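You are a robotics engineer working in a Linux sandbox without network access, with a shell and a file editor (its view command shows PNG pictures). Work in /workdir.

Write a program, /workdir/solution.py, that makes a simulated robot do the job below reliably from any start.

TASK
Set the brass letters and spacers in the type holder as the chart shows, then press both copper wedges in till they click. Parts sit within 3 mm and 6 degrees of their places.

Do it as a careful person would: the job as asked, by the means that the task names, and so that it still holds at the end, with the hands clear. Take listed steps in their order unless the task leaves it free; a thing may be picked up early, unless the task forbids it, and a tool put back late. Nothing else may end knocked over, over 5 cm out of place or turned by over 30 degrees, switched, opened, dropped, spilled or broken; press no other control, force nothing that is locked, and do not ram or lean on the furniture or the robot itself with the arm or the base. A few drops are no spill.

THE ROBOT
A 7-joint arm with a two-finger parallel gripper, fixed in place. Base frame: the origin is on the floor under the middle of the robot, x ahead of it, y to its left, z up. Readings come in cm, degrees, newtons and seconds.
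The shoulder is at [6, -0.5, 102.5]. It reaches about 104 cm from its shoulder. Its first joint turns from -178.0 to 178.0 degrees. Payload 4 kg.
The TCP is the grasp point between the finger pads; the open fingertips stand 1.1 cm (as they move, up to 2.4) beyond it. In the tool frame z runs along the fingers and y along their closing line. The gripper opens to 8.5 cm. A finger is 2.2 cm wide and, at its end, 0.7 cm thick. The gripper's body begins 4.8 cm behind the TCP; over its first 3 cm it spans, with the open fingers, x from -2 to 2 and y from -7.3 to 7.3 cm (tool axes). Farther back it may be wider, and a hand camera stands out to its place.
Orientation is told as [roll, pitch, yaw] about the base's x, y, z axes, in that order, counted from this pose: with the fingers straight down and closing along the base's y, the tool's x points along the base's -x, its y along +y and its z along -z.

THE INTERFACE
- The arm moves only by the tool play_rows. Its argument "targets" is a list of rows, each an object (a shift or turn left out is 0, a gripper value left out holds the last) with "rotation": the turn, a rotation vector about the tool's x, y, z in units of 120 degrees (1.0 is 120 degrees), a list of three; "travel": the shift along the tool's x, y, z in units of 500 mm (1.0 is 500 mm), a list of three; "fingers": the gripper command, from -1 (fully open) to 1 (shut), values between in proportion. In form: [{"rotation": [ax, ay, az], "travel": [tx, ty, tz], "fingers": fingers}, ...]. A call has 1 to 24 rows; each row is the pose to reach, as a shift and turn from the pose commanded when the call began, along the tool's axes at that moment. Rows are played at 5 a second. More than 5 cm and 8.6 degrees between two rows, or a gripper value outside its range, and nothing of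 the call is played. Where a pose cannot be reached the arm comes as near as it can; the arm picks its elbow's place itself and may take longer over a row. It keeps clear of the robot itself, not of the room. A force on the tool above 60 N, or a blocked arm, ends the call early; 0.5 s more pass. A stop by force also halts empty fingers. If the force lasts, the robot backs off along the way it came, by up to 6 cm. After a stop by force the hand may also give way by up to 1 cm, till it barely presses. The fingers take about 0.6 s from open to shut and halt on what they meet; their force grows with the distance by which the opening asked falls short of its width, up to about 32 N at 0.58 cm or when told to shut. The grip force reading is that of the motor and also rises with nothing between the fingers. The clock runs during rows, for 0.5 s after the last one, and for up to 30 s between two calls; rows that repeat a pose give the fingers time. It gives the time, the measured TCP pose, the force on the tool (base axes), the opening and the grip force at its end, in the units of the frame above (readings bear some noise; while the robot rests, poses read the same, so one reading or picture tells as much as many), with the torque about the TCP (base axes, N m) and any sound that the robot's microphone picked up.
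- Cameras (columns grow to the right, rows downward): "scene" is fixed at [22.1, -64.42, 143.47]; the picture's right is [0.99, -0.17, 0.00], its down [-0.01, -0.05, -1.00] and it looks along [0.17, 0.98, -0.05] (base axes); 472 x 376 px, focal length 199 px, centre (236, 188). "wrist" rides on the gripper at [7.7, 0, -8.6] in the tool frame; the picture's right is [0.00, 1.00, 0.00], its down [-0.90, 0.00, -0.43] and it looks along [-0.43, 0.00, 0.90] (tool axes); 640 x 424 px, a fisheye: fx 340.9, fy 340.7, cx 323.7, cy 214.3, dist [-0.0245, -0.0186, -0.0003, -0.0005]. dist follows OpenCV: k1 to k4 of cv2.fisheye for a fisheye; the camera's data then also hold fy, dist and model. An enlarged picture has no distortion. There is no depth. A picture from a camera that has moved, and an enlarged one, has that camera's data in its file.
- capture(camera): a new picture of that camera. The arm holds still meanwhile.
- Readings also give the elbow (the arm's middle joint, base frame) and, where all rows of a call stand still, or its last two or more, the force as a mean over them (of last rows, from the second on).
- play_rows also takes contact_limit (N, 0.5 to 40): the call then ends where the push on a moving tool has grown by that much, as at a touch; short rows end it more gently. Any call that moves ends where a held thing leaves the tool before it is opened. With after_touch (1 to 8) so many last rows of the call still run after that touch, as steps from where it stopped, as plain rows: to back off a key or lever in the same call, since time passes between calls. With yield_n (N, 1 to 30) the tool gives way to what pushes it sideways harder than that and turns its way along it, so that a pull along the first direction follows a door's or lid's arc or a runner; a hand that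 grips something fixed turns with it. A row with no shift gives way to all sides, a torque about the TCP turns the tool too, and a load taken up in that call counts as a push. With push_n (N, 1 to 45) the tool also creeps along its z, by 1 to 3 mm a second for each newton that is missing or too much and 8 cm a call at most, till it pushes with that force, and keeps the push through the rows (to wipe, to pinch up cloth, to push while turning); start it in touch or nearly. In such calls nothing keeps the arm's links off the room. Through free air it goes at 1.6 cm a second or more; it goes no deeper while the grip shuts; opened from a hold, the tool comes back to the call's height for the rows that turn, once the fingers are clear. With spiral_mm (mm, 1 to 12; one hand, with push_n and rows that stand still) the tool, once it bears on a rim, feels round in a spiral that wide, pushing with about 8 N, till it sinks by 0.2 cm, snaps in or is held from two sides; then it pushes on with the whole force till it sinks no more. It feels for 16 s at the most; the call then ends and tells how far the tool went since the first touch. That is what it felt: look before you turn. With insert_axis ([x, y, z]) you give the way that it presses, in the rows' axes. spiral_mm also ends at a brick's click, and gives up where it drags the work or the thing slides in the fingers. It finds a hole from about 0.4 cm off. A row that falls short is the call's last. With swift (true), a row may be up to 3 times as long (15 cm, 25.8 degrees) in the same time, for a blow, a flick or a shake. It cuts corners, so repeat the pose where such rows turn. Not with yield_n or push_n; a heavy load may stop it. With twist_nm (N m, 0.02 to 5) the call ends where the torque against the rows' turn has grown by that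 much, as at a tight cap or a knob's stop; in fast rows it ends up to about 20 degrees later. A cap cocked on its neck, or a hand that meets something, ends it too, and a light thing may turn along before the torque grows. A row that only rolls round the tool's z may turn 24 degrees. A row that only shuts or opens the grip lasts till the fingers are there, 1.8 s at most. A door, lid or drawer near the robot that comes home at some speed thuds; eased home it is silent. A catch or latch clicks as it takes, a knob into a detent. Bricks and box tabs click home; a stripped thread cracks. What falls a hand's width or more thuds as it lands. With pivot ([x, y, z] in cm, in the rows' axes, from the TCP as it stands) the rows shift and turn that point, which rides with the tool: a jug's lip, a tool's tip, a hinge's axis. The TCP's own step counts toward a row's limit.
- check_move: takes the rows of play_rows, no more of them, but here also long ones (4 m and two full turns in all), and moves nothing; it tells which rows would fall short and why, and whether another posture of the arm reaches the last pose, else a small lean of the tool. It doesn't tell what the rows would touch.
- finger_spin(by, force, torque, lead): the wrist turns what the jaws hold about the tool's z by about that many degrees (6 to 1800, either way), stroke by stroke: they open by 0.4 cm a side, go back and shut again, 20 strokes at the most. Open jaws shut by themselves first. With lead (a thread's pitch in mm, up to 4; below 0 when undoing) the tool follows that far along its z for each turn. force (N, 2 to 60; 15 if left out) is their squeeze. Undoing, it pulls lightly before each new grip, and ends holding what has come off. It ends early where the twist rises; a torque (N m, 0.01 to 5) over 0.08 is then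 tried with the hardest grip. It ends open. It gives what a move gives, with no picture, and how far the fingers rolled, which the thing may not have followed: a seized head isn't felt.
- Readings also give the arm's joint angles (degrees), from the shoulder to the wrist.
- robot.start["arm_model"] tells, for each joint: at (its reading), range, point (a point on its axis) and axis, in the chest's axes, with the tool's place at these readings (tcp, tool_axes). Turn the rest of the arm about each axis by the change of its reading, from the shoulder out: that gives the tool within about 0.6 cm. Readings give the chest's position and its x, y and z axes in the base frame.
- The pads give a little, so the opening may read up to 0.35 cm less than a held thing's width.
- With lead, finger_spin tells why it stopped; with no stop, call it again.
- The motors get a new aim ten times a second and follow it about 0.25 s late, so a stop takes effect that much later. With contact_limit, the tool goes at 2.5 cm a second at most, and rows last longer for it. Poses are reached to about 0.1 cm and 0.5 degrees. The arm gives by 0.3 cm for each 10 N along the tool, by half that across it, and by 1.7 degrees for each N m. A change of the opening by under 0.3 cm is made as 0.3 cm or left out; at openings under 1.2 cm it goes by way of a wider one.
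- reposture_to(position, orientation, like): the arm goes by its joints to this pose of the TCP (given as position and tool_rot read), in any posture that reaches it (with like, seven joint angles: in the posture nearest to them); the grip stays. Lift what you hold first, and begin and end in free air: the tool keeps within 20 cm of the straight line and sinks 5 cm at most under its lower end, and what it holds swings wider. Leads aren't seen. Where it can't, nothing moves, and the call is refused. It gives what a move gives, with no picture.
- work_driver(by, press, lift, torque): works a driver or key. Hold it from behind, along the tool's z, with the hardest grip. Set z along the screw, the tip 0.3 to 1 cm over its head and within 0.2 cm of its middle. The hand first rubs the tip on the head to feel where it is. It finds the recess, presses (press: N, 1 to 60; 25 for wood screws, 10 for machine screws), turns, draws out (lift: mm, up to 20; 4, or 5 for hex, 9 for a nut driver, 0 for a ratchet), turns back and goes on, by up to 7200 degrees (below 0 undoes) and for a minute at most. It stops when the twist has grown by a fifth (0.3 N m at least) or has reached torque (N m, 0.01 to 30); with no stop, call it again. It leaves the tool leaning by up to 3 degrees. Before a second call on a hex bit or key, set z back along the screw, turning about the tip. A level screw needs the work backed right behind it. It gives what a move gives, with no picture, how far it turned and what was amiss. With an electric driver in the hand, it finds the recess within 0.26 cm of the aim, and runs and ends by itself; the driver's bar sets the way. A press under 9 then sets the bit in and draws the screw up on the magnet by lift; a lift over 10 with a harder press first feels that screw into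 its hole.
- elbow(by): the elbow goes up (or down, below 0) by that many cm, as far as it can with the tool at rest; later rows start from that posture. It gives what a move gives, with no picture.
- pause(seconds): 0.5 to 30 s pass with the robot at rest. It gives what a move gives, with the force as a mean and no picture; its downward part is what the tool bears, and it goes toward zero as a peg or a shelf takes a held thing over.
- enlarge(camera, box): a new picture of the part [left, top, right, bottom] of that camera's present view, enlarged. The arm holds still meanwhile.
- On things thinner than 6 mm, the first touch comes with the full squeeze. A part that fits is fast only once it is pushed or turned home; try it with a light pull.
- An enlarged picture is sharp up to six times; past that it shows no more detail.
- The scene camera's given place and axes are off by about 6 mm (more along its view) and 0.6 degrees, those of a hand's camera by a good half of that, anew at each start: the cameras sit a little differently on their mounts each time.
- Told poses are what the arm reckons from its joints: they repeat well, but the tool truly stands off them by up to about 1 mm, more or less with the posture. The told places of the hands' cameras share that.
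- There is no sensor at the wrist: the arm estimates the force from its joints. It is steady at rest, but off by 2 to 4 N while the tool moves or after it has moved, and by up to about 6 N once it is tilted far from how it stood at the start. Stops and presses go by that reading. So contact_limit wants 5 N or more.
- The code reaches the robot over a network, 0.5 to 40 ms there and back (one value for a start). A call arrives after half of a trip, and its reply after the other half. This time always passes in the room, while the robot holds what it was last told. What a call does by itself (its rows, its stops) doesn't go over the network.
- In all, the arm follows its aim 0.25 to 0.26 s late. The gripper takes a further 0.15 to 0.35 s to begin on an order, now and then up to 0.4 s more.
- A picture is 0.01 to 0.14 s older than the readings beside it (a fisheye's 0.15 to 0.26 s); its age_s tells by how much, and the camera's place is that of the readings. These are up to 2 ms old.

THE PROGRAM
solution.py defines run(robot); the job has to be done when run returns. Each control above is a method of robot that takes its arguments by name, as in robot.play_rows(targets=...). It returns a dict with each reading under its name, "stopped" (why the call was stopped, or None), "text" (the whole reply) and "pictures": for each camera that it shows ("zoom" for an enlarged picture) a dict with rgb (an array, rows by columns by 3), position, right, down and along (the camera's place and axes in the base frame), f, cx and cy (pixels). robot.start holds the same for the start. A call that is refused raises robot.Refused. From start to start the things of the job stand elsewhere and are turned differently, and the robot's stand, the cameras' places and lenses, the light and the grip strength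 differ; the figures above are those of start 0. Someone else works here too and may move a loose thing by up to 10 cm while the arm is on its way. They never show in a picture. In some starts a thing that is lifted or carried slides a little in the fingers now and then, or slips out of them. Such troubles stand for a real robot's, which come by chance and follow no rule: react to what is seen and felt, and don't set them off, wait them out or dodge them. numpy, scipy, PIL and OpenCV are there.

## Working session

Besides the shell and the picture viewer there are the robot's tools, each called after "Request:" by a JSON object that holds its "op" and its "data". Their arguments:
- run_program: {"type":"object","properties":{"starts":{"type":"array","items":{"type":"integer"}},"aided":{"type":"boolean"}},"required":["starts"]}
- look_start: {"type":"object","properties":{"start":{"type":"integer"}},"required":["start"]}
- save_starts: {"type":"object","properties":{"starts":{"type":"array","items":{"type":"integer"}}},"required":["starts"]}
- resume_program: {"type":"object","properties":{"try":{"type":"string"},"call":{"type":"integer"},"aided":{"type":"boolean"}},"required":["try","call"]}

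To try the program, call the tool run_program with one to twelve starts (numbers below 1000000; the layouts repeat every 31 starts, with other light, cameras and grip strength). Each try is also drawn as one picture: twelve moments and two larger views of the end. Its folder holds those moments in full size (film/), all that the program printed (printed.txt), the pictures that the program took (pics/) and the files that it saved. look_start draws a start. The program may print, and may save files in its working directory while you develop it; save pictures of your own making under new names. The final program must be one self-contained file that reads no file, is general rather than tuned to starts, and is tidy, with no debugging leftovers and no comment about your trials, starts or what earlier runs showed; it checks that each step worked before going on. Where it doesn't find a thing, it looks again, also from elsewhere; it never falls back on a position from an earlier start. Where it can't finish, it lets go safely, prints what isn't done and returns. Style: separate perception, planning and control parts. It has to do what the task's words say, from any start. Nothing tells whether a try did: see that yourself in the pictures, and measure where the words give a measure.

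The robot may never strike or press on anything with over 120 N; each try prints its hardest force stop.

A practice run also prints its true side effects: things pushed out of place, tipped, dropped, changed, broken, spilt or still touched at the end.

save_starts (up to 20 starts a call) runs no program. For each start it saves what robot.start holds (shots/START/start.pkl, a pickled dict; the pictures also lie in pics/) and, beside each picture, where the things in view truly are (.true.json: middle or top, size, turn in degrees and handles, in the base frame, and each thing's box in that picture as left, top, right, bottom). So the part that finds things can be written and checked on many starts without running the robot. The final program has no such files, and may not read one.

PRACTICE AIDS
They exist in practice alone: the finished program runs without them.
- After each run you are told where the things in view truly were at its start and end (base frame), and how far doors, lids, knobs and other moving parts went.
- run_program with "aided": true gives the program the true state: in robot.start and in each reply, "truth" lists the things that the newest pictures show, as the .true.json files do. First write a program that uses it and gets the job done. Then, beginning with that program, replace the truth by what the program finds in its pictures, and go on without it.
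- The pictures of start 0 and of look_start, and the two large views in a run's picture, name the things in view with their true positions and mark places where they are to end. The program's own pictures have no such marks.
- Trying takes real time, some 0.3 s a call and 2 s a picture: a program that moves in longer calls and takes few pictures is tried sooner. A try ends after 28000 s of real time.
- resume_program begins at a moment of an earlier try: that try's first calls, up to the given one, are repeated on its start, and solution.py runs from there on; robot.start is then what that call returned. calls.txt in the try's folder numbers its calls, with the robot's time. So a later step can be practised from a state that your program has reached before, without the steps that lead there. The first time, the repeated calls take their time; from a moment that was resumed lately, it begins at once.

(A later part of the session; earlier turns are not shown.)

View /workdir/tmp/m337.png

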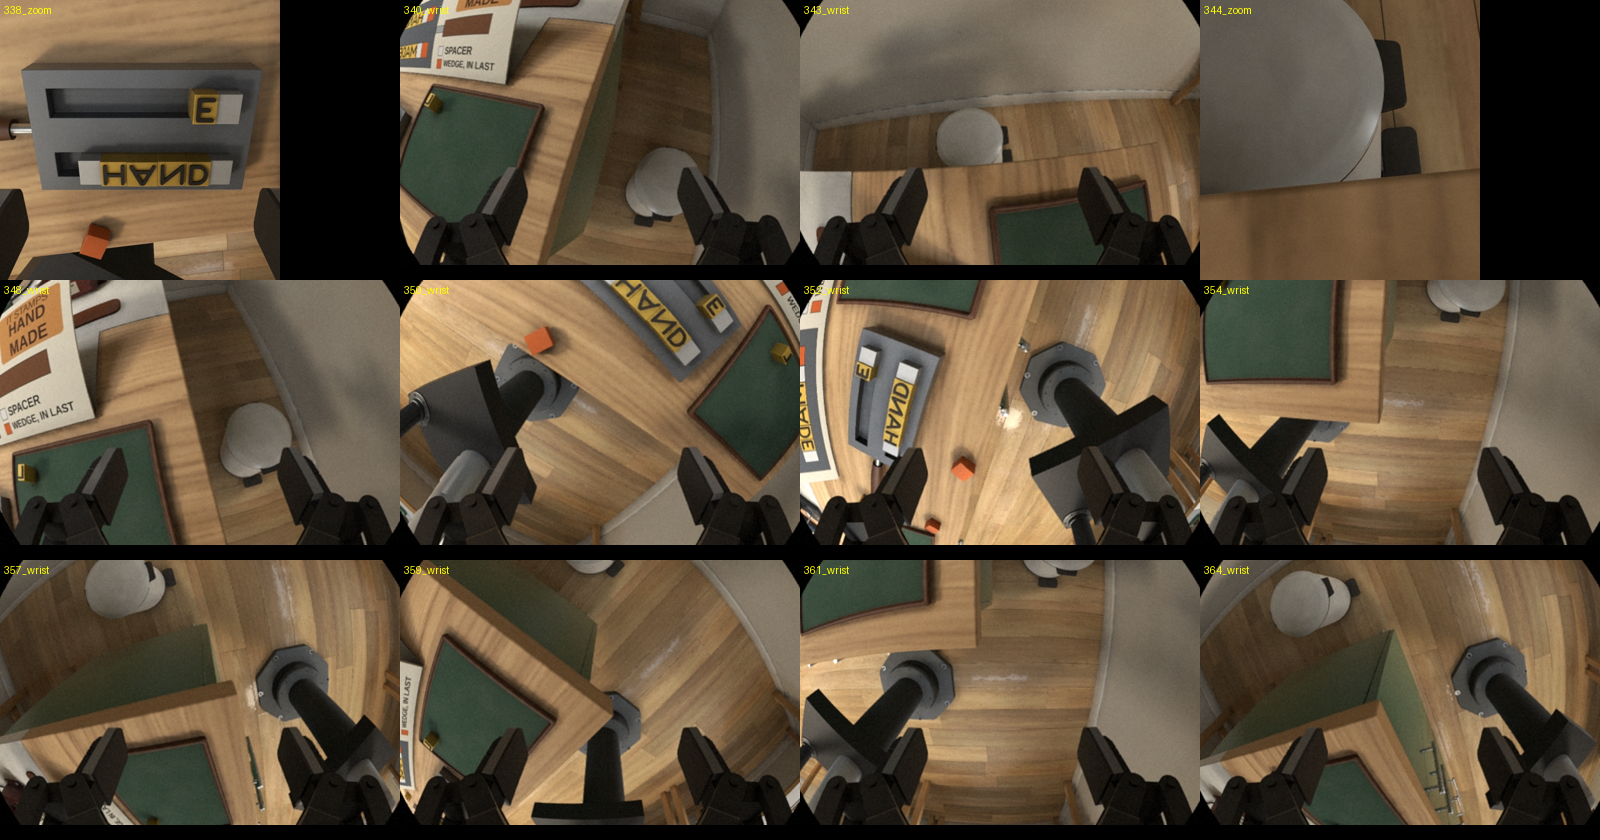

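```bash
cd /workdir && cat src/a2_things.py && cat src/b2_find.py
```

```text
# A part's frame has its origin in the middle of the body, x along the row and z from foot to head.
PART_DEPTH = 1.8
CHAMFER = 0.08
GLYPH_RISE = 0.13
STROKE_WIDTH = 0.25
WEDGE_TAPER, WEDGE_TAPER_LENGTH = 0.15, 0.9


@dataclass(frozen=True, eq=False)
class Kind:
    name: str
    metal: str
    width: float
    height: float
    strokes: tuple = ()
    reversible: bool = False

    @property
    def half(self):
        return np.array([self.width, PART_DEPTH, self.height]) / 2

    @cached_property
    def corners(self):
        x, y, z = self.half
        levels = [(x, y, z), (x, y, CHAMFER - z), (x - CHAMFER, y - CHAMFER, -z)]
        if self.name == "wedge":
            levels[1:] = [(x, y, WEDGE_TAPER_LENGTH - z), (x - WEDGE_TAPER, y, CHAMFER - z),
                          (x - WEDGE_TAPER - CHAMFER / 4, y - CHAMFER, -z)]
        return np.vstack([grid((-a, a), (-b, b), (c,)) for a, b, c in levels])

    @cached_property
    def outline(self):
        return Outline.of_solid(self.corners, 0.3)

    @cached_property
    def head_outline(self):
        x, y, z = self.half
        return Outline.of_rectangles([(-x, -y, x, y)], 0.3, z)

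    @lru_cache
    def glyph(self, scale):
        """The head as a picture whose rows run along y: 1 on the strokes, 0 beside them."""
        xs, ys = np.meshgrid(span(self.width / 2 - 0.05, 1 / scale), span(PART_DEPTH / 2 - 0.05, 1 / scale))
        points, distance = np.stack([xs, ys], axis=-1), np.inf
        for stroke in self.strokes:
            for start, end in zip(np.array(stroke)[:-1], np.array(stroke)[1:]):
                at = np.clip((points - start) @ (end - start) / np.sum((end - start) ** 2), 0, 1)
                distance = np.minimum(distance, np.linalg.norm(points - start - at[..., None] * (end - start), axis=-1))
        return np.clip((STROKE_WIDTH / 2 - distance) * scale / 1.5 + 0.5, 0, 1).astype(np.float32)


def arc(middle, radius, start, end):
    return [(middle + radius * np.cos(a), 0.63 * np.sin(a)) for a in np.radians(np.linspace(start, end, 17))]


def letter(name, width, *strokes, reversible=False):
    """Strokes are given as the type shows them from above: mirrored."""
    return Kind(name, "brass", width, 2.2, strokes, reversible)


LETTERS = (
    letter("A", 1.95, [(-0.72, -0.62), (0, 0.62), (0.72, -0.62)], [(-0.48, -0.25), (0.48, -0.25)]),
    letter("D", 1.50, [(0.5, -0.63), (0.5, 0.63), *arc(0.05, 0.57, 90, 270), (0.5, -0.63)]),
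    letter("E", 1.35, [(-0.42, 0.63), (0.42, 0.63), (0.42, -0.63), (-0.42, -0.63)], [(0.42, 0), (-0.18, 0)]),
    letter("H", 1.65, [(-0.56, -0.63), (-0.56, 0.63)], [(0.56, -0.63), (0.56, 0.63)], [(-0.56, 0), (0.56, 0)],
           reversible=True),
    letter("L", 1.25, [(0.36, 0.63), (0.36, -0.63), (-0.35, -0.63)]),
    letter("M", 2.10, [(-0.78, -0.63), (-0.78, 0.63), (0, -0.33), (0.78, 0.63), (0.78, -0.63)]),
    letter("N", 1.80, [(-0.63, 0.63), (-0.63, -0.63), (0.63, 0.63), (0.63, -0.63)], reversible=True),
    letter("O", 1.73, arc(0, 0.58, 0, 360), reversible=True),
)
SPACER = Kind("spacer", "steel", 1.4, 2.0, reversible=True)
WEDGE = Kind("wedge", "copper", 1.6, 2.0, reversible=True)
KINDS_OF = {"brass": LETTERS, "steel": (SPACER,), "copper": (WEDGE,)}

UPRIGHT = np.eye(3)
RESTING_TURNS = (UPRIGHT, turn(EY, 90), turn(EX, 90), turn(EX, 180))


@dataclass(frozen=True, eq=False)
class Part:
    kind: Kind
    pose: Pose

    @staticmethod
    def resting(kind, R, place, floor):
        return Part(kind, Pose(np.array([place[0], place[1], floor + np.abs(R[2]) @ kind.half]), R))

    @property
    def upright(self):
        return self.pose.R[2, 2] > 0.9

    @property
    def lying(self):
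        return abs(self.pose.R[2, 2]) < 0.7

    @property
    def box(self):
        rise = UP * GLYPH_RISE * bool(self.kind.strokes)
        return Box.between(-self.kind.half, self.kind.half + rise, self.pose)

    @property
    def half_height(self):
        return float(np.abs(self.pose.R[2]) @ self.kind.half)

    @property
    def bottom(self):
        return self.pose.p[2] - self.half_height

    def reversed(self):
        """The same block with head and foot exchanged."""
        axis = EX if abs(self.pose.R[2, 0]) > 0.7 else EY
        return Part(self.kind, Pose(self.pose.p, self.pose.R @ turn(axis, 180)))


def level_heading(pose):
    """The heading of a resting part's x axis, or of its y axis where x points up."""
    return heading(pose.R[:, int(abs(pose.R[2, 0]) > 0.7)])


# The holder's frame has its origin in the middle of the top face and x toward the handle.
HOLDER_HALF = np.array([6.995, 4.195])
HOLDER_HEIGHT = 2.0
HANDLE_END, HANDLE_RADIUS = 15.6, 1.05
CHANNEL_HALF = np.array([5.715, 0.9425])
CHANNEL_LINES = (2.1525, -2.1525)
CHANNEL_DEPTH = 1.0
HOLDER_OUTLINE = Outline.of_rectangles(
    [(*-HOLDER_HALF, *HOLDER_HALF)] + [(*((0, y) - CHANNEL_HALF), *((0, y) + CHANNEL_HALF)) for y in CHANNEL_LINES],
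    piece=0.66)


def holder_boxes(holder):
    body = Box.between((*-HOLDER_HALF, -HOLDER_HEIGHT), (*HOLDER_HALF, 0), holder)
    handle = Box.between((HOLDER_HALF[0], -HANDLE_RADIUS, -HOLDER_HEIGHT), (HANDLE_END, HANDLE_RADIUS, 0.05), holder)
    return [body, handle]


@dataclass(frozen=True, eq=False)
class Slot:
    """A place in the holder: x is the part's middle once its row is pushed to the end away from the handle."""
    kind: Kind
    x: float
    y: float

    def part_at(self, holder, x=None, lift=0.0):
        middle = (self.x if x is None else x, self.y, self.kind.height / 2 - CHANNEL_DEPTH + lift)
        return Part(self.kind, Pose(holder(middle), holder.R))


# The chart's frame has its origin in the middle of the grey drawing of the holder and y up the sheet.
CHART_SCALE = 1.52
CHART_LEAN = 40.0
CHART_SHEET = (-13.1, -7.45, 27.3, 9.3)
CHART_OUTLINE = Outline.of_rectangles([(*-HOLDER_HALF * CHART_SCALE, *HOLDER_HALF * CHART_SCALE), CHART_SHEET], 1.5)

TRAY_HALF = np.array([10.0, 8.0])
TRAY_FLOOR, TRAY_RIM_HEIGHT, TRAY_RIM_WIDTH = 0.5, 0.9, 0.8

FINGERS_DOWN = np.diag([-1.0, 1.0, -1.0])
PAD_HALF_WIDTH = 1.1
FULL_OPENING = 8.5
CAMERA_PLACE, CAMERA_AXIS = np.array([7.7, 0.0, -8.6]), np.array([-0.4322, 0.0, 0.9018])


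def tool_pose(p, yaw, tilt=0.0):
    """The tool with its closing line level. A tilt above zero raises the camera and points the fingers to its side."""
    return Pose(np.array(p, float), turn(UP, yaw) @ FINGERS_DOWN @ turn(EY, tilt))


def tool_angles(tool):
    yaw = heading(tool.R[:, 1]) - 90
    along = turn(UP, -yaw) @ tool.R[:, 2]
    return yaw, heading((-along[2], -along[0]))


def tip_length(opening):
    """How far the fingertips stand beyond the TCP."""
    return float(np.interp(opening, (0, 1.8, 3, 5, 7, FULL_OPENING), (2.39, 2.42, 2.36, 2.09, 1.65, 1.1)))


def finger_blocks(opening):
    """The fingers as (low corner, high corner) in the tool's frame: pads, their backs and their links."""
    inner, tip = opening / 2, tip_length(opening)
    shapes = ((PAD_HALF_WIDTH, 0.0, 0.75, 4.0, 0.0), (0.9, 0.6, 1.55, 5.5, 0.9), (2.0, 0.0, 3.3, 7.4, 4.2))
    return [(np.array([-x, side * (inner + near), tip - back]), np.array([x, side * (inner + far), tip - front]))
            for x, near, far, back, front in shapes for side in (-1, 1)]


BODY_BLOCKS = [
    (np.array([-2.0, -7.3, -7.8]), np.array([2.0, 7.3, -4.8])),
    (np.array([-4.0, -4.5, -15.0]), np.array([4.0, 4.5, -7.0])),
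    (np.array([3.0, -2.2, -14.0]), np.array([10.3, 2.2, -6.8])),
    (np.array([-5.0, -5.0, -36.0]), np.array([7.0, 5.0, -15.0])),
]


@lru_cache
def hand_blocks(opening):
    return [Box.between(low, high, Pose(np.zeros(3), np.eye(3))) for low, high in finger_blocks(opening) + BODY_BLOCKS]


@lru_cache
def hand_points(opening, load=None):
    """Points on the surface of the hand and its load, in the tool's frame; they lie closest on the fingers."""
    if load:
        return np.vstack([hand_points(opening), load.box.lattice()])
    points = []
    for low, high in finger_blocks(opening) + BODY_BLOCKS:
        step = 0.55 if max(low[2], high[2]) > 0 else 1.6 if max(low[2], high[2]) > -10 else 3.0
        counts = np.ceil(np.abs(high - low) / step).astype(int)
        cells = grid(*(range(count + 1) for count in counts))
        points.append((low + cells / counts * (high - low))[np.any((cells == 0) | (cells == counts), axis=1)])
    return np.vstack(points)


def finger_screens(tool, opening):
    """Boxes behind which the wrist camera sees nothing."""
    links = [(np.array([-2.0, side * opening / 2, -7.0]), np.array([2.0, side * 7.0, -3.0])) for side in (-1, 1)]
    palm = (np.array([-3.8, -4.0, -12.0]), np.array([3.8, 4.0, -5.6]))
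    return [Box.between(low, high, tool) for low, high in [*finger_blocks(opening), *links, palm]]


def ramp(values, low, high):
    return np.clip((values - low) / (high - low), 0, 1)


def weighted_mean(image, weights):
    return cv2.filter2D(image.astype(np.float32), -1, (weights / weights.sum()).astype(np.float32))


def peaks(image, radius, least):
    """Rows and columns of an image's local maxima, the highest first."""
    disc = cv2.getStructuringElement(cv2.MORPH_ELLIPSE, (2 * radius + 1,) * 2)
    rows, columns = np.nonzero((image >= cv2.dilate(image, disc)) & (image > least))
    found = []
    for at in sorted(zip(rows, columns), key=lambda at: -image[at]):
        if all(np.hypot(at[0] - other[0], at[1] - other[1]) > radius for other in found):
            found.append(at)
    return found


class Palette:
    """Tells materials by colour. The bench's wood serves as the white balance."""
    WOOD = np.array([0.26, 0.33])

    def __init__(self, view):
        self.cast = np.zeros(2)
        _, red, yellow = self.channels(view.rgb[::4, ::4])
        wooden = (red > 0.1) & (red < 0.42) & (yellow > 0.18) & (yellow < 0.55)
        if wooden.any():
            self.cast = np.array([np.median(red[wooden]), np.median(yellow[wooden])]) - self.WOOD

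    def channels(self, rgb):
        """Log brightness, redness (log red to green) and yellowness (log green to blue)."""
        red, green, blue = np.moveaxis(np.log(np.asarray(rgb, np.float32) + 4), -1, 0)
        return (red + green) / 2, red - green - float(self.cast[0]), green - blue - float(self.cast[1])

    def grey(self, rgb):
        _, red, yellow = self.channels(rgb)
        return ramp(yellow, 0.28, 0.18) * ramp(np.abs(red - 0.05), 0.22, 0.14)

    def warmth(self, rgb):
        """Yellowness, and redness beyond what goes with it. Both are made up for the paleness of colours in glare."""
        _, red, yellow = self.channels(rgb)
        glare = ramp(np.asarray(rgb)[..., 0], 215, 252)
        return yellow + 0.07 * glare, red - 0.45 * yellow + 0.12 * glare

    def brass(self, rgb):
        yellow, red = self.warmth(rgb)
        return ramp(yellow, 0.5, 0.7) * ramp(red, 0.25, 0.1)

    def copper(self, rgb):
        yellow, red = self.warmth(rgb)
        return ramp(yellow, 0.35, 0.5) * ramp(red, 0.22, 0.35)

    def felt(self, rgb):
        _, red, yellow = self.channels(rgb)
        return ramp(red, -0.02, -0.1) * ramp(yellow, 0.05, 0.15)

    def brown(self, rgb):
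        return ramp(self.channels(rgb)[1], 0.32, 0.42)

    def steel_on(self, rgb, holder_rgb):
        """Steel is lighter than the holder, or as light and less blue."""
        light, red, yellow = np.moveaxis(np.stack(self.channels(rgb), axis=-1) - self.channels(holder_rgb), -1, 0)
        return np.maximum(ramp(light, 0.3, 0.45), ramp(light, -0.25, 0.0) * ramp(red + yellow, 0.04, 0.08))

    def metals(self, rgb):
        return {"brass": self.brass(rgb), "copper": self.copper(rgb), "steel": self.grey(rgb)}


def ground_under(view, height, half):
    """A level frame in the middle of what a view shows, not farther out than half the patch that is wanted."""
    offset = view.on_level(view.centre, height) - view.camera.p
    offset[:2] *= min(1.0, half / 2 / (np.hypot(*offset[:2]) + 1e-9))
    return Pose.level(view.camera.p + offset, 0)


def fit_holder(view, holder, play, twist, hidden_by=(), rise=0.05):
    """Finds the holder within so many cm, degrees and cm of height of a guess. Gives its pose and the fit's quality."""
    coarse = view.crop(holder.p, 9 + play, 12)
    guesses = [Pose(view.on_level(view.project(holder.p), holder.p[2] + height), turn(UP, angle) @ holder.R)
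               for angle in span(twist, 1.0) for height in span(rise, 0.7)]
    found = search_outline(coarse, HOLDER_OUTLINE, guesses, grid(span(play, 0.1), span(play, 0.1)), hidden_by)
    if not found:
        return holder, 0.0
    return fit_outline([view], HOLDER_OUTLINE, found[0][1], np.array([0.3, 0.3, rise, 0, 0, 2]), 0.2, hidden_by)


def track_holder(view, holder, hidden_by):
    """The holder again, with the fit's quality. Few edges fix it along the channels, so a move has to be plain."""
    steady, quality = fit_outline([view], HOLDER_OUTLINE, holder, np.array([0.1, 0.3, 0, 0, 0, 2]), 0.2,
                                  hidden_by, axes=holder.R)
    moved, better = fit_holder(view, holder, 0.6, 3, hidden_by, rise=0.0)
    return (moved, better) if better > quality + 0.04 else (steady, quality)


def holder_colour(view, holder, hidden_by):
    """The colour of the holder's top face, or None where too little of it shows."""
    points = holder(grid(span(6.5, 0.25), (-3.7, -0.6, 0.0, 0.6, 3.7)))[None]
    shown = view.shows(points, hidden_by)
    return np.median(view.sample(points)[shown], axis=0) if shown.sum() > 20 else None


def find_holder(view, palette, height, rise):
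    """The holder in a wide view: a grey slab on a coloured ground, with a brown handle at one end."""
    scale, best = 2, []
    rgb, points = view.rectify(ground_under(view, height, 40), (40, 40), scale)
    grey = np.where(view.shows(points), palette.grey(rgb), 0.4).astype(np.float32)
    cells = grid(span(11, 1 / scale), span(11, 1 / scale)).reshape(22 * scale + 1, -1, 3).transpose(1, 0, 2)
    for yaw in range(0, 180, 6):
        outside = (np.abs(Pose.level((0, 0, 0), yaw).local(cells)[..., :2]) - HOLDER_HALF).max(axis=-1)
        slab, ring = outside < -0.3, (outside > 1.2) & (outside < 3)
        response = cv2.filter2D(grey, -1, (slab / slab.sum() - ring / ring.sum()).astype(np.float32))
        at = np.unravel_index(np.argmax(response), response.shape)
        best.append((response[at], Pose.level(points[at], yaw)))
    contrast, holder = max(best, key=lambda entry: entry[0])
    if contrast < 0.35:
        return None
    holder, quality = fit_holder(view, holder, 1.5, 6, rise=rise)
    ends = [Pose(holder.p, turn(UP, angle) @ holder.R) for angle in (0, 180)]
    grips = [end(grid(np.linspace(9.5, HANDLE_END - 1, 9), (-0.3, 0, 0.3), (-0.5,)))[None] for end in ends]
    brown = [np.mean(palette.brown(view.sample(grip)) * view.shows(grip)) for grip in grips]
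    return ends[int(np.argmax(brown))] if quality > 0.4 and abs(brown[0] - brown[1]) > 0.35 else None


def calibrate_mount(shots, error, holder, height_known):
    """Improves the wrist camera's mount error and the holder's pose, from (view, tool) pairs that show the holder."""
    for play, rise in ((2.0, 2.1), (0.4, 0.3)):
        seen = []
        for view, tool in shots:
            mounted = view.remounted(tool, error)
            fitted, quality = fit_holder(mounted, holder, play, 3, rise=rise)
            if quality > 0.62:
                seen.append((view, tool, match_edges(mounted, HOLDER_OUTLINE, fitted, 3)))
        if len(seen) < 4 or np.linalg.norm(np.ptp([tool.p[:2] for _, tool, _ in seen], axis=0)) < 16:
            return None

        def moved(x):
            return holder.nudged(np.array([x[6], x[7], 0.0 if height_known else x[8], 0, 0, x[9]]))

        def misses(x):
            found = [matches.misses(view.remounted(tool, x[:6]), moved(x)) * np.sqrt(matches.weights)
                     for view, tool, matches in seen]
            return np.concatenate([*found, x[:3] / 0.5, x[3:6] / 0.01, x[8:9]])

        solved = least_squares(misses, np.concatenate([error, np.zeros(4)]), loss="soft_l1", f_scale=0.5, x_scale="jac")
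        error, holder = solved.x[:6], moved(solved.x)
    return (error, holder) if np.median(np.abs(solved.fun)) < 1.0 else None


def fit_chart(view, chart):
    leaning = Pose(chart.p, turn(UP, chart.yaw) @ turn(EX, CHART_LEAN))
    return fit_outline([view], CHART_OUTLINE, leaning, np.array([1.0, 1.0, 1.0, 0.1, 0.1, 4]), 1.0, tolerance=0.06)


def find_chart(view, palette):
    """The chart in a wide view: the dark grey drawing that encloses the most yellow."""
    light = palette.channels(view.rgb)[0]
    grey, yellow = palette.grey(view.rgb) > 0.5, palette.brass(view.rgb) > 0.5
    drawings = []
    for level in np.arange(4.4, 5.2, 0.15):
        dark = cv2.morphologyEx((grey & (light < level)).astype(np.uint8), cv2.MORPH_OPEN, np.ones((5, 5), np.uint8))
        for contour in cv2.findContours(dark, cv2.RETR_EXTERNAL, cv2.CHAIN_APPROX_NONE)[0]:
            inside = cv2.fillPoly(np.zeros_like(dark), [contour], 1) > 0
            if inside.sum() > 1500 and yellow[inside].mean() > 0.05:
                drawings.append(contour[:, 0])
    ring = grid((-1, 1), (-1, 1))[[0, 1, 3, 2]] * (*HOLDER_HALF * CHART_SCALE, 0)
    found = []
    for contour in drawings:
        rays = view.rays(contour) @ view.camera.R
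        corners = cv2.approxPolyN((1000 * rays[:, :2] / rays[:, 2:]).astype(np.float32), 4)[0].astype(float) / 1000
        for order in [np.roll(way, shift, axis=0) for way in (corners, corners[::-1]) for shift in range(4)]:
            _, rotation, place = cv2.solvePnP(ring, order, np.eye(3), None, flags=cv2.SOLVEPNP_SQPNP)
            chart = view.camera @ Pose(place.ravel(), cv2.Rodrigues(rotation)[0])
            if angle_between(chart.R[2], turn(EX, CHART_LEAN)[2]) < 12:
                found.append(fit_chart(view, chart))
    chart, quality = max(found, key=lambda entry: entry[1], default=(None, 0.0))
    return chart if quality > 0.45 else None


GLYPH_SCALE = 16


def ink(rgb):
    """High where a picture of brass or yellow paper bears a dark stroke."""
    smooth = np.asarray(rgb, np.float32)
    return smooth[..., 2] - (smooth[..., 0] + smooth[..., 1]) / 2


def match_glyphs(view, frame, play, kinds, size=1.0):
    """For each kind (score, kind, place): where its glyph fits best near the frame's origin, in the x-y plane."""
    rgb, points = view.rectify(frame, (np.array([1.1, 0.9]) + play) * size, GLYPH_SCALE / size)
    image, found = ink(rgb), []
    for kind in kinds:
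        glyph = kind.glyph(GLYPH_SCALE)
        _, score, _, (column, row) = cv2.minMaxLoc(cv2.matchTemplate(image, glyph, cv2.TM_CCOEFF_NORMED))
        found.append((score, kind, points[row + glyph.shape[0] // 2, column + glyph.shape[1] // 2]))
    return sorted(found, key=lambda entry: -entry[0])


def read_chart(view, chart, palette):
    """The slots of both rows, each from the holder's closed end toward the handle, or None if unclear."""
    rows = []
    for y in CHANNEL_LINES:
        def metal_at(x):
            patch = chart(grid(x + span(0.3, 0.1), y + span(0.8, 0.1)) * CHART_SCALE)[None]
            shares = {metal: share.mean() for metal, share in palette.metals(view.sample(patch)).items()}
            shares["steel"] *= palette.channels(view.sample(patch))[0].mean() > ground + 0.25
            shares["brass"] *= 2
            return max(shares, key=shares.get) if max(shares.values()) > 0.5 else None

        ground = palette.channels(view.sample(chart(grid(span(4, 0.5)) * CHART_SCALE)[None]))[0].mean()
        slots, drawn, end = [], -CHANNEL_HALF[0], -CHANNEL_HALF[0]
        while end < CHANNEL_HALF[0] - 1 and (metal := metal_at(drawn + 0.7)):
            kind = KINDS_OF[metal][0]
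            if metal == "brass":
                frames = [Pose(chart(np.array([drawn + kind.width / 2, y, 0]) * CHART_SCALE), chart.R)
                          for kind in LETTERS]
                matches = [match_glyphs(view, frame, (0.15 - 1.1 + kind.width / 2, 0.15), [kind], CHART_SCALE)[0]
                           for frame, kind in zip(frames, LETTERS)]
                score, kind, place = max(matches, key=lambda entry: entry[0])
                if score < 0.6:
                    return None
                drawn = chart.local(place)[0] / CHART_SCALE - kind.width / 2
            slots.append(Slot(kind, end + kind.width / 2, y))
            drawn, end = drawn + kind.width, end + kind.width
        if not slots or slots[-1].kind is not WEDGE or abs(end - CHANNEL_HALF[0]) > 0.4:
            return None
        rows.append(slots)
    return rows
```

```bash
cd /workdir && sed -n 1,330p src/c_plan.py
```

```text
# ======================================================================================
# Planning
# ======================================================================================

CRUISE = 4.5
WORK_AREA = np.array([(-62.0, -32.0), (44.0, 4.0)])
CLUTTER_LINE, CLUTTER_HEIGHT = 7.0, 20.0


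@dataclass
class Bench:
    """What is known of the workplace.

    seated maps each filled slot to where its part sits along the channel, clicked holds the slots of the wedges that
    have clicked, and borne the places where the bench has been seen to bear a part.
    """
    holder: Pose
    chart: Pose
    rows: list = field(default_factory=list)
    trays: list = field(default_factory=list)
    spots: list = field(default_factory=list)
    seated: dict = field(default_factory=dict)
    clicked: set = field(default_factory=set)
    borne: list = field(default_factory=list)

    @property
    def floor(self):
        return self.holder.p[2] - HOLDER_HEIGHT

    @property
    def frame(self):
        """On the bench under the chart, with x along the chart and y toward the clutter behind it."""
        return Pose.level((*self.chart.p[:2], self.floor), self.chart.yaw)

    @property
    def cruise(self):
        """The height over the bench at which the hand passes over all parts."""
        return max([CRUISE, *(box.corners()[:, 2].max() + 1 - self.floor for box in self.loose_boxes())])

    def beside_holder(self, place):
        """How far a place lies outside the holder's outline."""
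        return float((np.abs(self.holder.local(place)[:2]) - HOLDER_HALF).max())

    def covers(self, place):
        at = self.frame.local(place)[:2]
        return bool(np.all((at > WORK_AREA[0]) & (at < WORK_AREA[1])))

    def floors(self, place, doubt):
        """The heights on which a part may rest if its middle lies within some doubt of a place."""
        at, beside_holder = np.abs(self.holder.local(place)[:2]), self.beside_holder(place)
        beside_channel = (np.abs(at - (0, CHANNEL_LINES[0])) - CHANNEL_HALF + 0.6).max()
        beside_felt = min([(np.abs(tray.local(place)[:2]) - TRAY_HALF + TRAY_RIM_WIDTH / 2).max()
                           for tray in self.trays], default=np.inf)
        levels = ((0.0, min(beside_holder, beside_felt) > -doubt), (TRAY_FLOOR, beside_felt < doubt),
                  (HOLDER_HEIGHT, beside_holder < doubt), (HOLDER_HEIGHT - CHANNEL_DEPTH, beside_channel < doubt))
        return [self.floor + height for height, possible in levels if possible]

    def chart_box(self):
        left, bottom, right, top = CHART_SHEET
        return Box.between((left - 0.3, bottom, -8), (right + 0.3, top + 0.3, 0.3), self.chart)

    def fixtures(self):
        rims = []
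        for tray, side in itertools.product(self.trays, (-1, 1)):
            x, y = TRAY_HALF * side
            rims += [Box.between((x, y, 0), (-x, y - side * TRAY_RIM_WIDTH, TRAY_RIM_HEIGHT), tray),
                     Box.between((x, y, 0), (x - side * TRAY_RIM_WIDTH, -y, TRAY_RIM_HEIGHT), tray)]
        clutter = Box.between((-90, CLUTTER_LINE, 0), (60, 60, CLUTTER_HEIGHT), self.frame)
        return [*holder_boxes(self.holder), self.chart_box(), clutter, *rims]

    def seated_boxes(self, but=None):
        return [slot.part_at(self.holder, x).box for slot, x in self.seated.items() if slot is not but]

    def known_boxes(self, but=None):
        return self.seated_boxes() + [spot.part.box for spot in self.spots if spot.part and spot is not but]

    def screens(self, but=None):
        """What can hide a part's edges."""
        return self.known_boxes(but) + [box.grown(-0.1) for box in holder_boxes(self.holder)]

    def loose_boxes(self, but=None):
        """All that stands about: the known parts, and a guess for each spot that is likely to be one."""
        boxes = self.known_boxes(but)
        for spot in self.spots:
            if spot is not but and not spot.part and (spot.metal != "steel" or spot.pending):
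                top = max(self.floors(spot.place, 1.2)) + 2.8
                under = Pose.level((*spot.place[:2], 0), 0)
                boxes.append(Box.between((-1.3, -1.3, self.floor), (1.3, 1.3, top), under))
        return boxes

    def has_room_for(self, spot, part):
        """Whether a part, as posed for a spot, keeps out of the holder's body and of the other known parts."""
        core = Box(part.pose, part.kind.half - 0.35).lattice()
        x, y, z = self.holder.local(core).T
        off_line = np.abs(np.abs(y) - CHANNEL_LINES[0])
        in_channel = (np.abs(x) < CHANNEL_HALF[0]) & (off_line < CHANNEL_HALF[1]) & (z > -CHANNEL_DEPTH)
        in_body = (holder_boxes(self.holder)[0].distance(core) < 0) & ~in_channel
        return not in_body.any() and all(box.distance(part.pose.p) > 0.3 for box in self.known_boxes(spot))

    def gap_around(self, spot, points):
        """How far some points keep from all that stands on the bench but a spot's own part."""
        return min(box.distance(points).min() for box in self.fixtures() + self.loose_boxes(spot))

    def forget_near(self, place, within):
        for spot in self.spots:
            if level_distance(spot.place, place) < within:
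                spot.forget()

    def obstacles(self, but=None):
        felts = [Box.between((*-TRAY_HALF, -1), (*TRAY_HALF, TRAY_FLOOR), tray) for tray in self.trays]
        return Obstacles(self.fixtures() + felts + self.loose_boxes(but), self.floor)

    def extent(self):
        """The low and high corner, in the bench's frame, of the rectangle round all that it has been seen to bear."""
        things = [holder_boxes(self.holder)[0].corners(), self.chart(grid(CHART_SHEET[::2], CHART_SHEET[1:2])),
                  *self.borne, *(tray(grid((-1, 1), (-1, 1)) * (*TRAY_HALF, 0)) for tray in self.trays)]
        at = self.frame.local(np.vstack(things))[:, :2]
        return at.min(axis=0), at.max(axis=0)

    def inside(self, places):
        """How far places lie within the bench's known extent."""
        (low, high), at = self.extent(), self.frame.local(places)[..., :2]
        return np.minimum(at - low, high - at).min(axis=-1)

    def way_in(self, place, depth):
        """The shortest shift that brings a place so far within the bench's known extent."""
        (low, high), at = self.extent(), self.frame.local(place)[:2]
        return self.frame.R[:, :2] @ (np.clip(at, low + depth, high - depth) - at)

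    def apart(self, places, but=None):
        """How far places lie from the nearest part."""
        parts = np.array([box.pose.p[:2] for box in self.loose_boxes(but)] + [(np.inf, np.inf)])
        return np.linalg.norm(places[..., None, :2] - parts, axis=-1).min(axis=-1)

    def astray(self):
        """The known parts that lie loose on the holder: those on top first, then from the handle's end."""
        spots = [spot for spot in self.spots if spot.part and self.beside_holder(spot.part.pose.p) < 0.5]
        return sorted(spots, key=lambda spot: (-round(spot.part.pose.p[2] - self.holder.p[2]),
                                               -self.holder.local(spot.place)[0]))

    def row_end(self, y):
        ends = [x + slot.kind.width / 2 for slot, x in self.seated.items() if slot.y == y]
        return max(ends, default=-CHANNEL_HALF[0])

    def add_spots(self, found):
        """Takes in the spots that are new, and sharper sightings of those that are not examined yet."""
        for spot in found:
            if not self.covers(spot.place) or (self.beside_holder(spot.place) < 1 and spot.strength < 0.35):
                continue
            same = min(self.spots, key=lambda other: level_distance(other.place, spot.place), default=None)
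            if same is None or level_distance(same.place, spot.place) > (1.6 if same.part else 2.6):
                self.spots.append(spot)
            elif same.pending and spot.strength > same.strength:
                same.place, same.metal, same.strength = spot.place, spot.metal, spot.strength

    def reseat(self, found):
        """Keeps the slots that are locked or were found filled, up to each row's first gap. Gives those it drops."""
        before, self.seated = self.seated, {}
        for row in self.rows:
            filled = {**before, **found} if row[-1] in self.clicked else found
            self.seated.update((slot, filled[slot]) for slot in itertools.takewhile(filled.__contains__, row))
        gained = [slot.part_at(self.holder, x).box for slot, x in self.seated.items() if slot not in before]
        self.spots[:] = [spot for spot in self.spots if all(box.distance(spot.place) > 0.2 for box in gained)]
        lost = [slot for slot in before if slot not in self.seated]
        self.spots += [Spot.over(slot.part_at(self.holder, before[slot]), self.floor) for slot in lost]
        return lost


class Obstacles:
    def __init__(self, boxes, floor):
        self.boxes, self.floor = boxes, floor
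        self.corners = np.array([box.corners() for box in boxes])
        self.low, self.high = self.corners.min(axis=1), self.corners.max(axis=1)

    def clearance(self, tool, opening, load=None, enough=1.5):
        """The least distance of the hand and its load from anything, but no more than what is enough."""
        points = tool(hand_points(opening, load))
        least = min(enough, points[:, 2].min() - self.floor)
        points = points[points[:, 2] < self.high[:, 2].max() + enough]
        near = np.all((points > self.low[:, None] - enough) & (points < self.high[:, None] + enough), axis=-1)
        for index in np.flatnonzero(near.any(axis=1)):
            least = min(least, self.boxes[index].distance(points[near[index]]).min())
        corners = tool.local(self.corners.reshape(-1, 3))
        return min(least, *(block.distance(corners).min() for block in hand_blocks(opening)))


class Reach:
    """Which tool poses the arm takes with its elbow up and its wrist bent down, away from limits and singularities."""
    UPPER_ARM, FOREARM, HAND = 42.07, 31.43, 30.95

    def __init__(self, start):
        base, shoulder = start["arm_model"]["point"][:2]
        chest = Pose(np.array(start["chest position"]), np.array(start["chest axes"]).T)
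        self.shoulder = chest((*base[:2], shoulder[2]))

    def facing(self, place):
        """The tool's yaw at which the camera points away from the robot and the last joint is in its middle."""
        return heading(place - self.shoulder) - 180

    def distance(self, place):
        return level_distance(place, self.shoulder)

    def joints(self, tool):
        """The seven joint angles of such a posture, and the wrist's place from the shoulder."""
        wrist = tool.p - self.HAND * tool.R[:, 2] - self.shoulder
        length = min(np.linalg.norm(wrist), self.UPPER_ARM + self.FOREARM - 0.01)
        outward = wrist / np.linalg.norm(wrist)
        side = np.cross(UP, outward) / np.hypot(*outward[:2])
        along = (self.UPPER_ARM ** 2 - self.FOREARM ** 2 + length ** 2) / (2 * length)
        elbow = outward * along + np.cross(outward, side) * np.sqrt(max(self.UPPER_ARM ** 2 - along ** 2, 0))
        forearm = (outward * length - elbow) / self.FOREARM
        swing = heading((tool.R[:, 2] @ np.cross(side, forearm), -tool.R[:, 2] @ side))
        angles = (heading(wrist), heading((elbow[2], elbow @ np.cross(side, UP))), 0.0, angle_between(elbow, forearm),
                  swing, angle_between(forearm, tool.R[:, 2]), heading(forearm @ tool.R))
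        return np.array(angles), wrist

    def allows(self, tool, slack=0.0):
        angles, wrist = self.joints(tool)
        swing, bend, roll = np.abs(angles[4:])
        return bool(np.linalg.norm(wrist) < 71.5 + slack and np.hypot(*wrist[:2]) > 22 - 3 * slack
                    and angles[3] < 135 + 5 * slack and swing < 115 + 15 * slack
                    and 24 - 8 * slack < bend < 110 + 4 * slack and roll < 150 + 12 * slack)


@dataclass(frozen=True, eq=False)
class Move:
    """A way to take a part: load is the part in the tool's frame, goal where to put it if not into the holder."""
    load: Part
    opening: float
    tool: Pose
    goal: Part = None

    def tool_for(self, part):
        return part.pose @ self.load.pose.inverse()


@dataclass(frozen=True, eq=False)
class Drag:
    """A way to pull a part out of a corner: tool has the shut fingertips on its top, way is the shift from there."""
    tool: Pose
    way: np.ndarray


def pad_cover(load, opening):
    """The area in which a pad bears on the held part."""
    across = int(np.argmax(np.abs(load.pose.R[1])))
    half = load.kind.half * (np.arange(3) != across)
    face = load.pose(grid(*[np.linspace(-0.9, 0.9, 9) if size else (0.0,) for size in half]) * half)
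    covered = (np.abs(face[:, 0]) < PAD_HALF_WIDTH) & (face[:, 2] < tip_length(opening))
    return covered.mean() * 4 * np.prod(half[half > 0])


def grip_width(load):
    return float(2 * np.abs(load.pose.R[1]) @ load.kind.half)


class Planner:
    SHIFTING_TILTS = (0, 15, 25, 33, 41, 49, 57, -15, -27)
    TURNING_TILTS = (57, -33, 52, -38, 62, -28)
    TIP_OVER_FOOT = CHANNEL_DEPTH + 0.2
    WELL_INSIDE = 6.0
    ENTRY_GAP = 0.6
    ENTRY_LIFT = CRUISE - HOLDER_HEIGHT + CHANNEL_DEPTH

    def __init__(self, reach, bench):
        self.reach, self.bench = reach, bench

    def hover(self, tool, opening, load=None, level=None):
        """The tool, raised till it passes over all that stands on the bench."""
        lowest = (hand_points(opening, load) @ tool.R[2]).min() + tool.p[2]
        return tool.shifted(UP * max(0.0, self.bench.floor + (level or self.bench.cruise) - lowest))

    def lift_off(self, tool, opening, load):
        """Poses that take a load up. Near an edge of the bench, they lead in from there as soon as the load is free."""
        obstacles, way = self.bench.obstacles(), self.bench.way_in(tool(load.pose.p), self.WELL_INSIDE)
        shares = (1.0, 0.6) if np.linalg.norm(way) > 1 else ()
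        for share, height in itertools.product(shares, (0.7, 1.4, 2.1, 2.8, 3.5)):
            free, end = tool.shifted(UP * height), self.hover(tool.shifted(UP * height + way * share), opening, load)
            sweep = [Pose(p, tool.R) for p in np.linspace(free.p, end.p, 16)]
            if self.reach.allows(end) and all(obstacles.clearance(pose, opening, load) > 0.45 for pose in sweep):
                return [free, free, end]
        return [self.hover(tool, opening, load)]

    def viewpoints(self, target, distance, yaws, tilts, opening=FULL_OPENING, load=None):
        """Tool poses from which the camera has a point in the middle of its picture."""
        obstacles = self.bench.obstacles()
        for tilt, yaw in itertools.product(tilts, yaws):
            R = tool_pose(target, yaw, tilt).R
            tool = Pose(target - R @ (CAMERA_PLACE + CAMERA_AXIS * distance), R)
            if self.reach.allows(tool) and obstacles.clearance(tool, opening, load) > 1.2:
                yield tool

    def path(self, start, roll, goal, opening, load):
        """Poses that lead from start to goal over everything, or None. roll is the last joint's angle at the start."""
        obstacles = self.bench.obstacles()
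        first, last = (np.array([*tool.p, *tool_angles(tool)]) for tool in (start, goal))
        turned = self.reach.joints(goal)[0][6] - roll + wrap(self.reach.facing(goal.p) - self.reach.facing(start.p))
        last[3] = first[3] + turned + wrap(last[3] - first[3] - turned)
        steps = (2.5, 6.0) if load else (3.8, 7.0)
        ends = [self.hover(tool, opening, load) for tool in (start, goal)]
        needed = min(1.0, *(obstacles.clearance(tool, opening, load) - 0.1 for tool in ends))
        for level, via in self.detours(start.p, goal.p, bool(load)):
            for keys in self.key_poses(first, via, last):
                sweep = [tool_pose(key[:3], *key[3:]) for key in interpolate(keys, *steps)]
                sweep = [self.hover(tool, opening, load, level) for tool in sweep]
                if (all(self.reach.allows(tool, 1.0) for tool in sweep[1:])
                        and np.all(np.abs(np.diff([self.reach.joints(tool)[0][4:] for tool in sweep], axis=0)) < 45)
                        and all(obstacles.clearance(tool, opening, load) >= needed for tool in sweep)):
                    return [*[sweep[0]] * 2 * bool(sweep[0].p[2] > start.p[2] + 0.3), *sweep[1:], goal]
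        return None

    def detours(self, start, goal, loaded):
        """Heights and points to pass, the best first. A load is kept away from the bench's edges and other parts."""
        frame = self.bench.frame
        ends = frame.local([start, goal])[:, 0]
        across = np.arange(ends.min() - 6, ends.max() + 9, 6)
        vias = np.vstack([(start + goal) / 2, frame(grid(across, (-7, -12, -17, -22, -27)))])
        shares = np.linspace(0, 1, 12)[:, None, None]
        costs = 0.0
        for end in (start, goal):
            places = end + (vias - end) * shares
            inside, apart = self.bench.inside(places), self.bench.apart(places)
            risk = loaded * 3 * (ramp(inside, self.WELL_INSIDE, 1) + ramp(apart, 3.5, 1.5))
            costs = costs + np.linalg.norm((vias - end)[:, :2], axis=1) * (1 + risk.mean(axis=0))
        costs[0] -= 2
        cruise = self.bench.cruise
        choices = [(cost + 4 * extra, cruise + extra, via) for cost, via in zip(costs, vias) for extra in (0, 4, 9)]
        return [choice[1:] for choice in sorted(choices, key=lambda choice: choice[0])]
```

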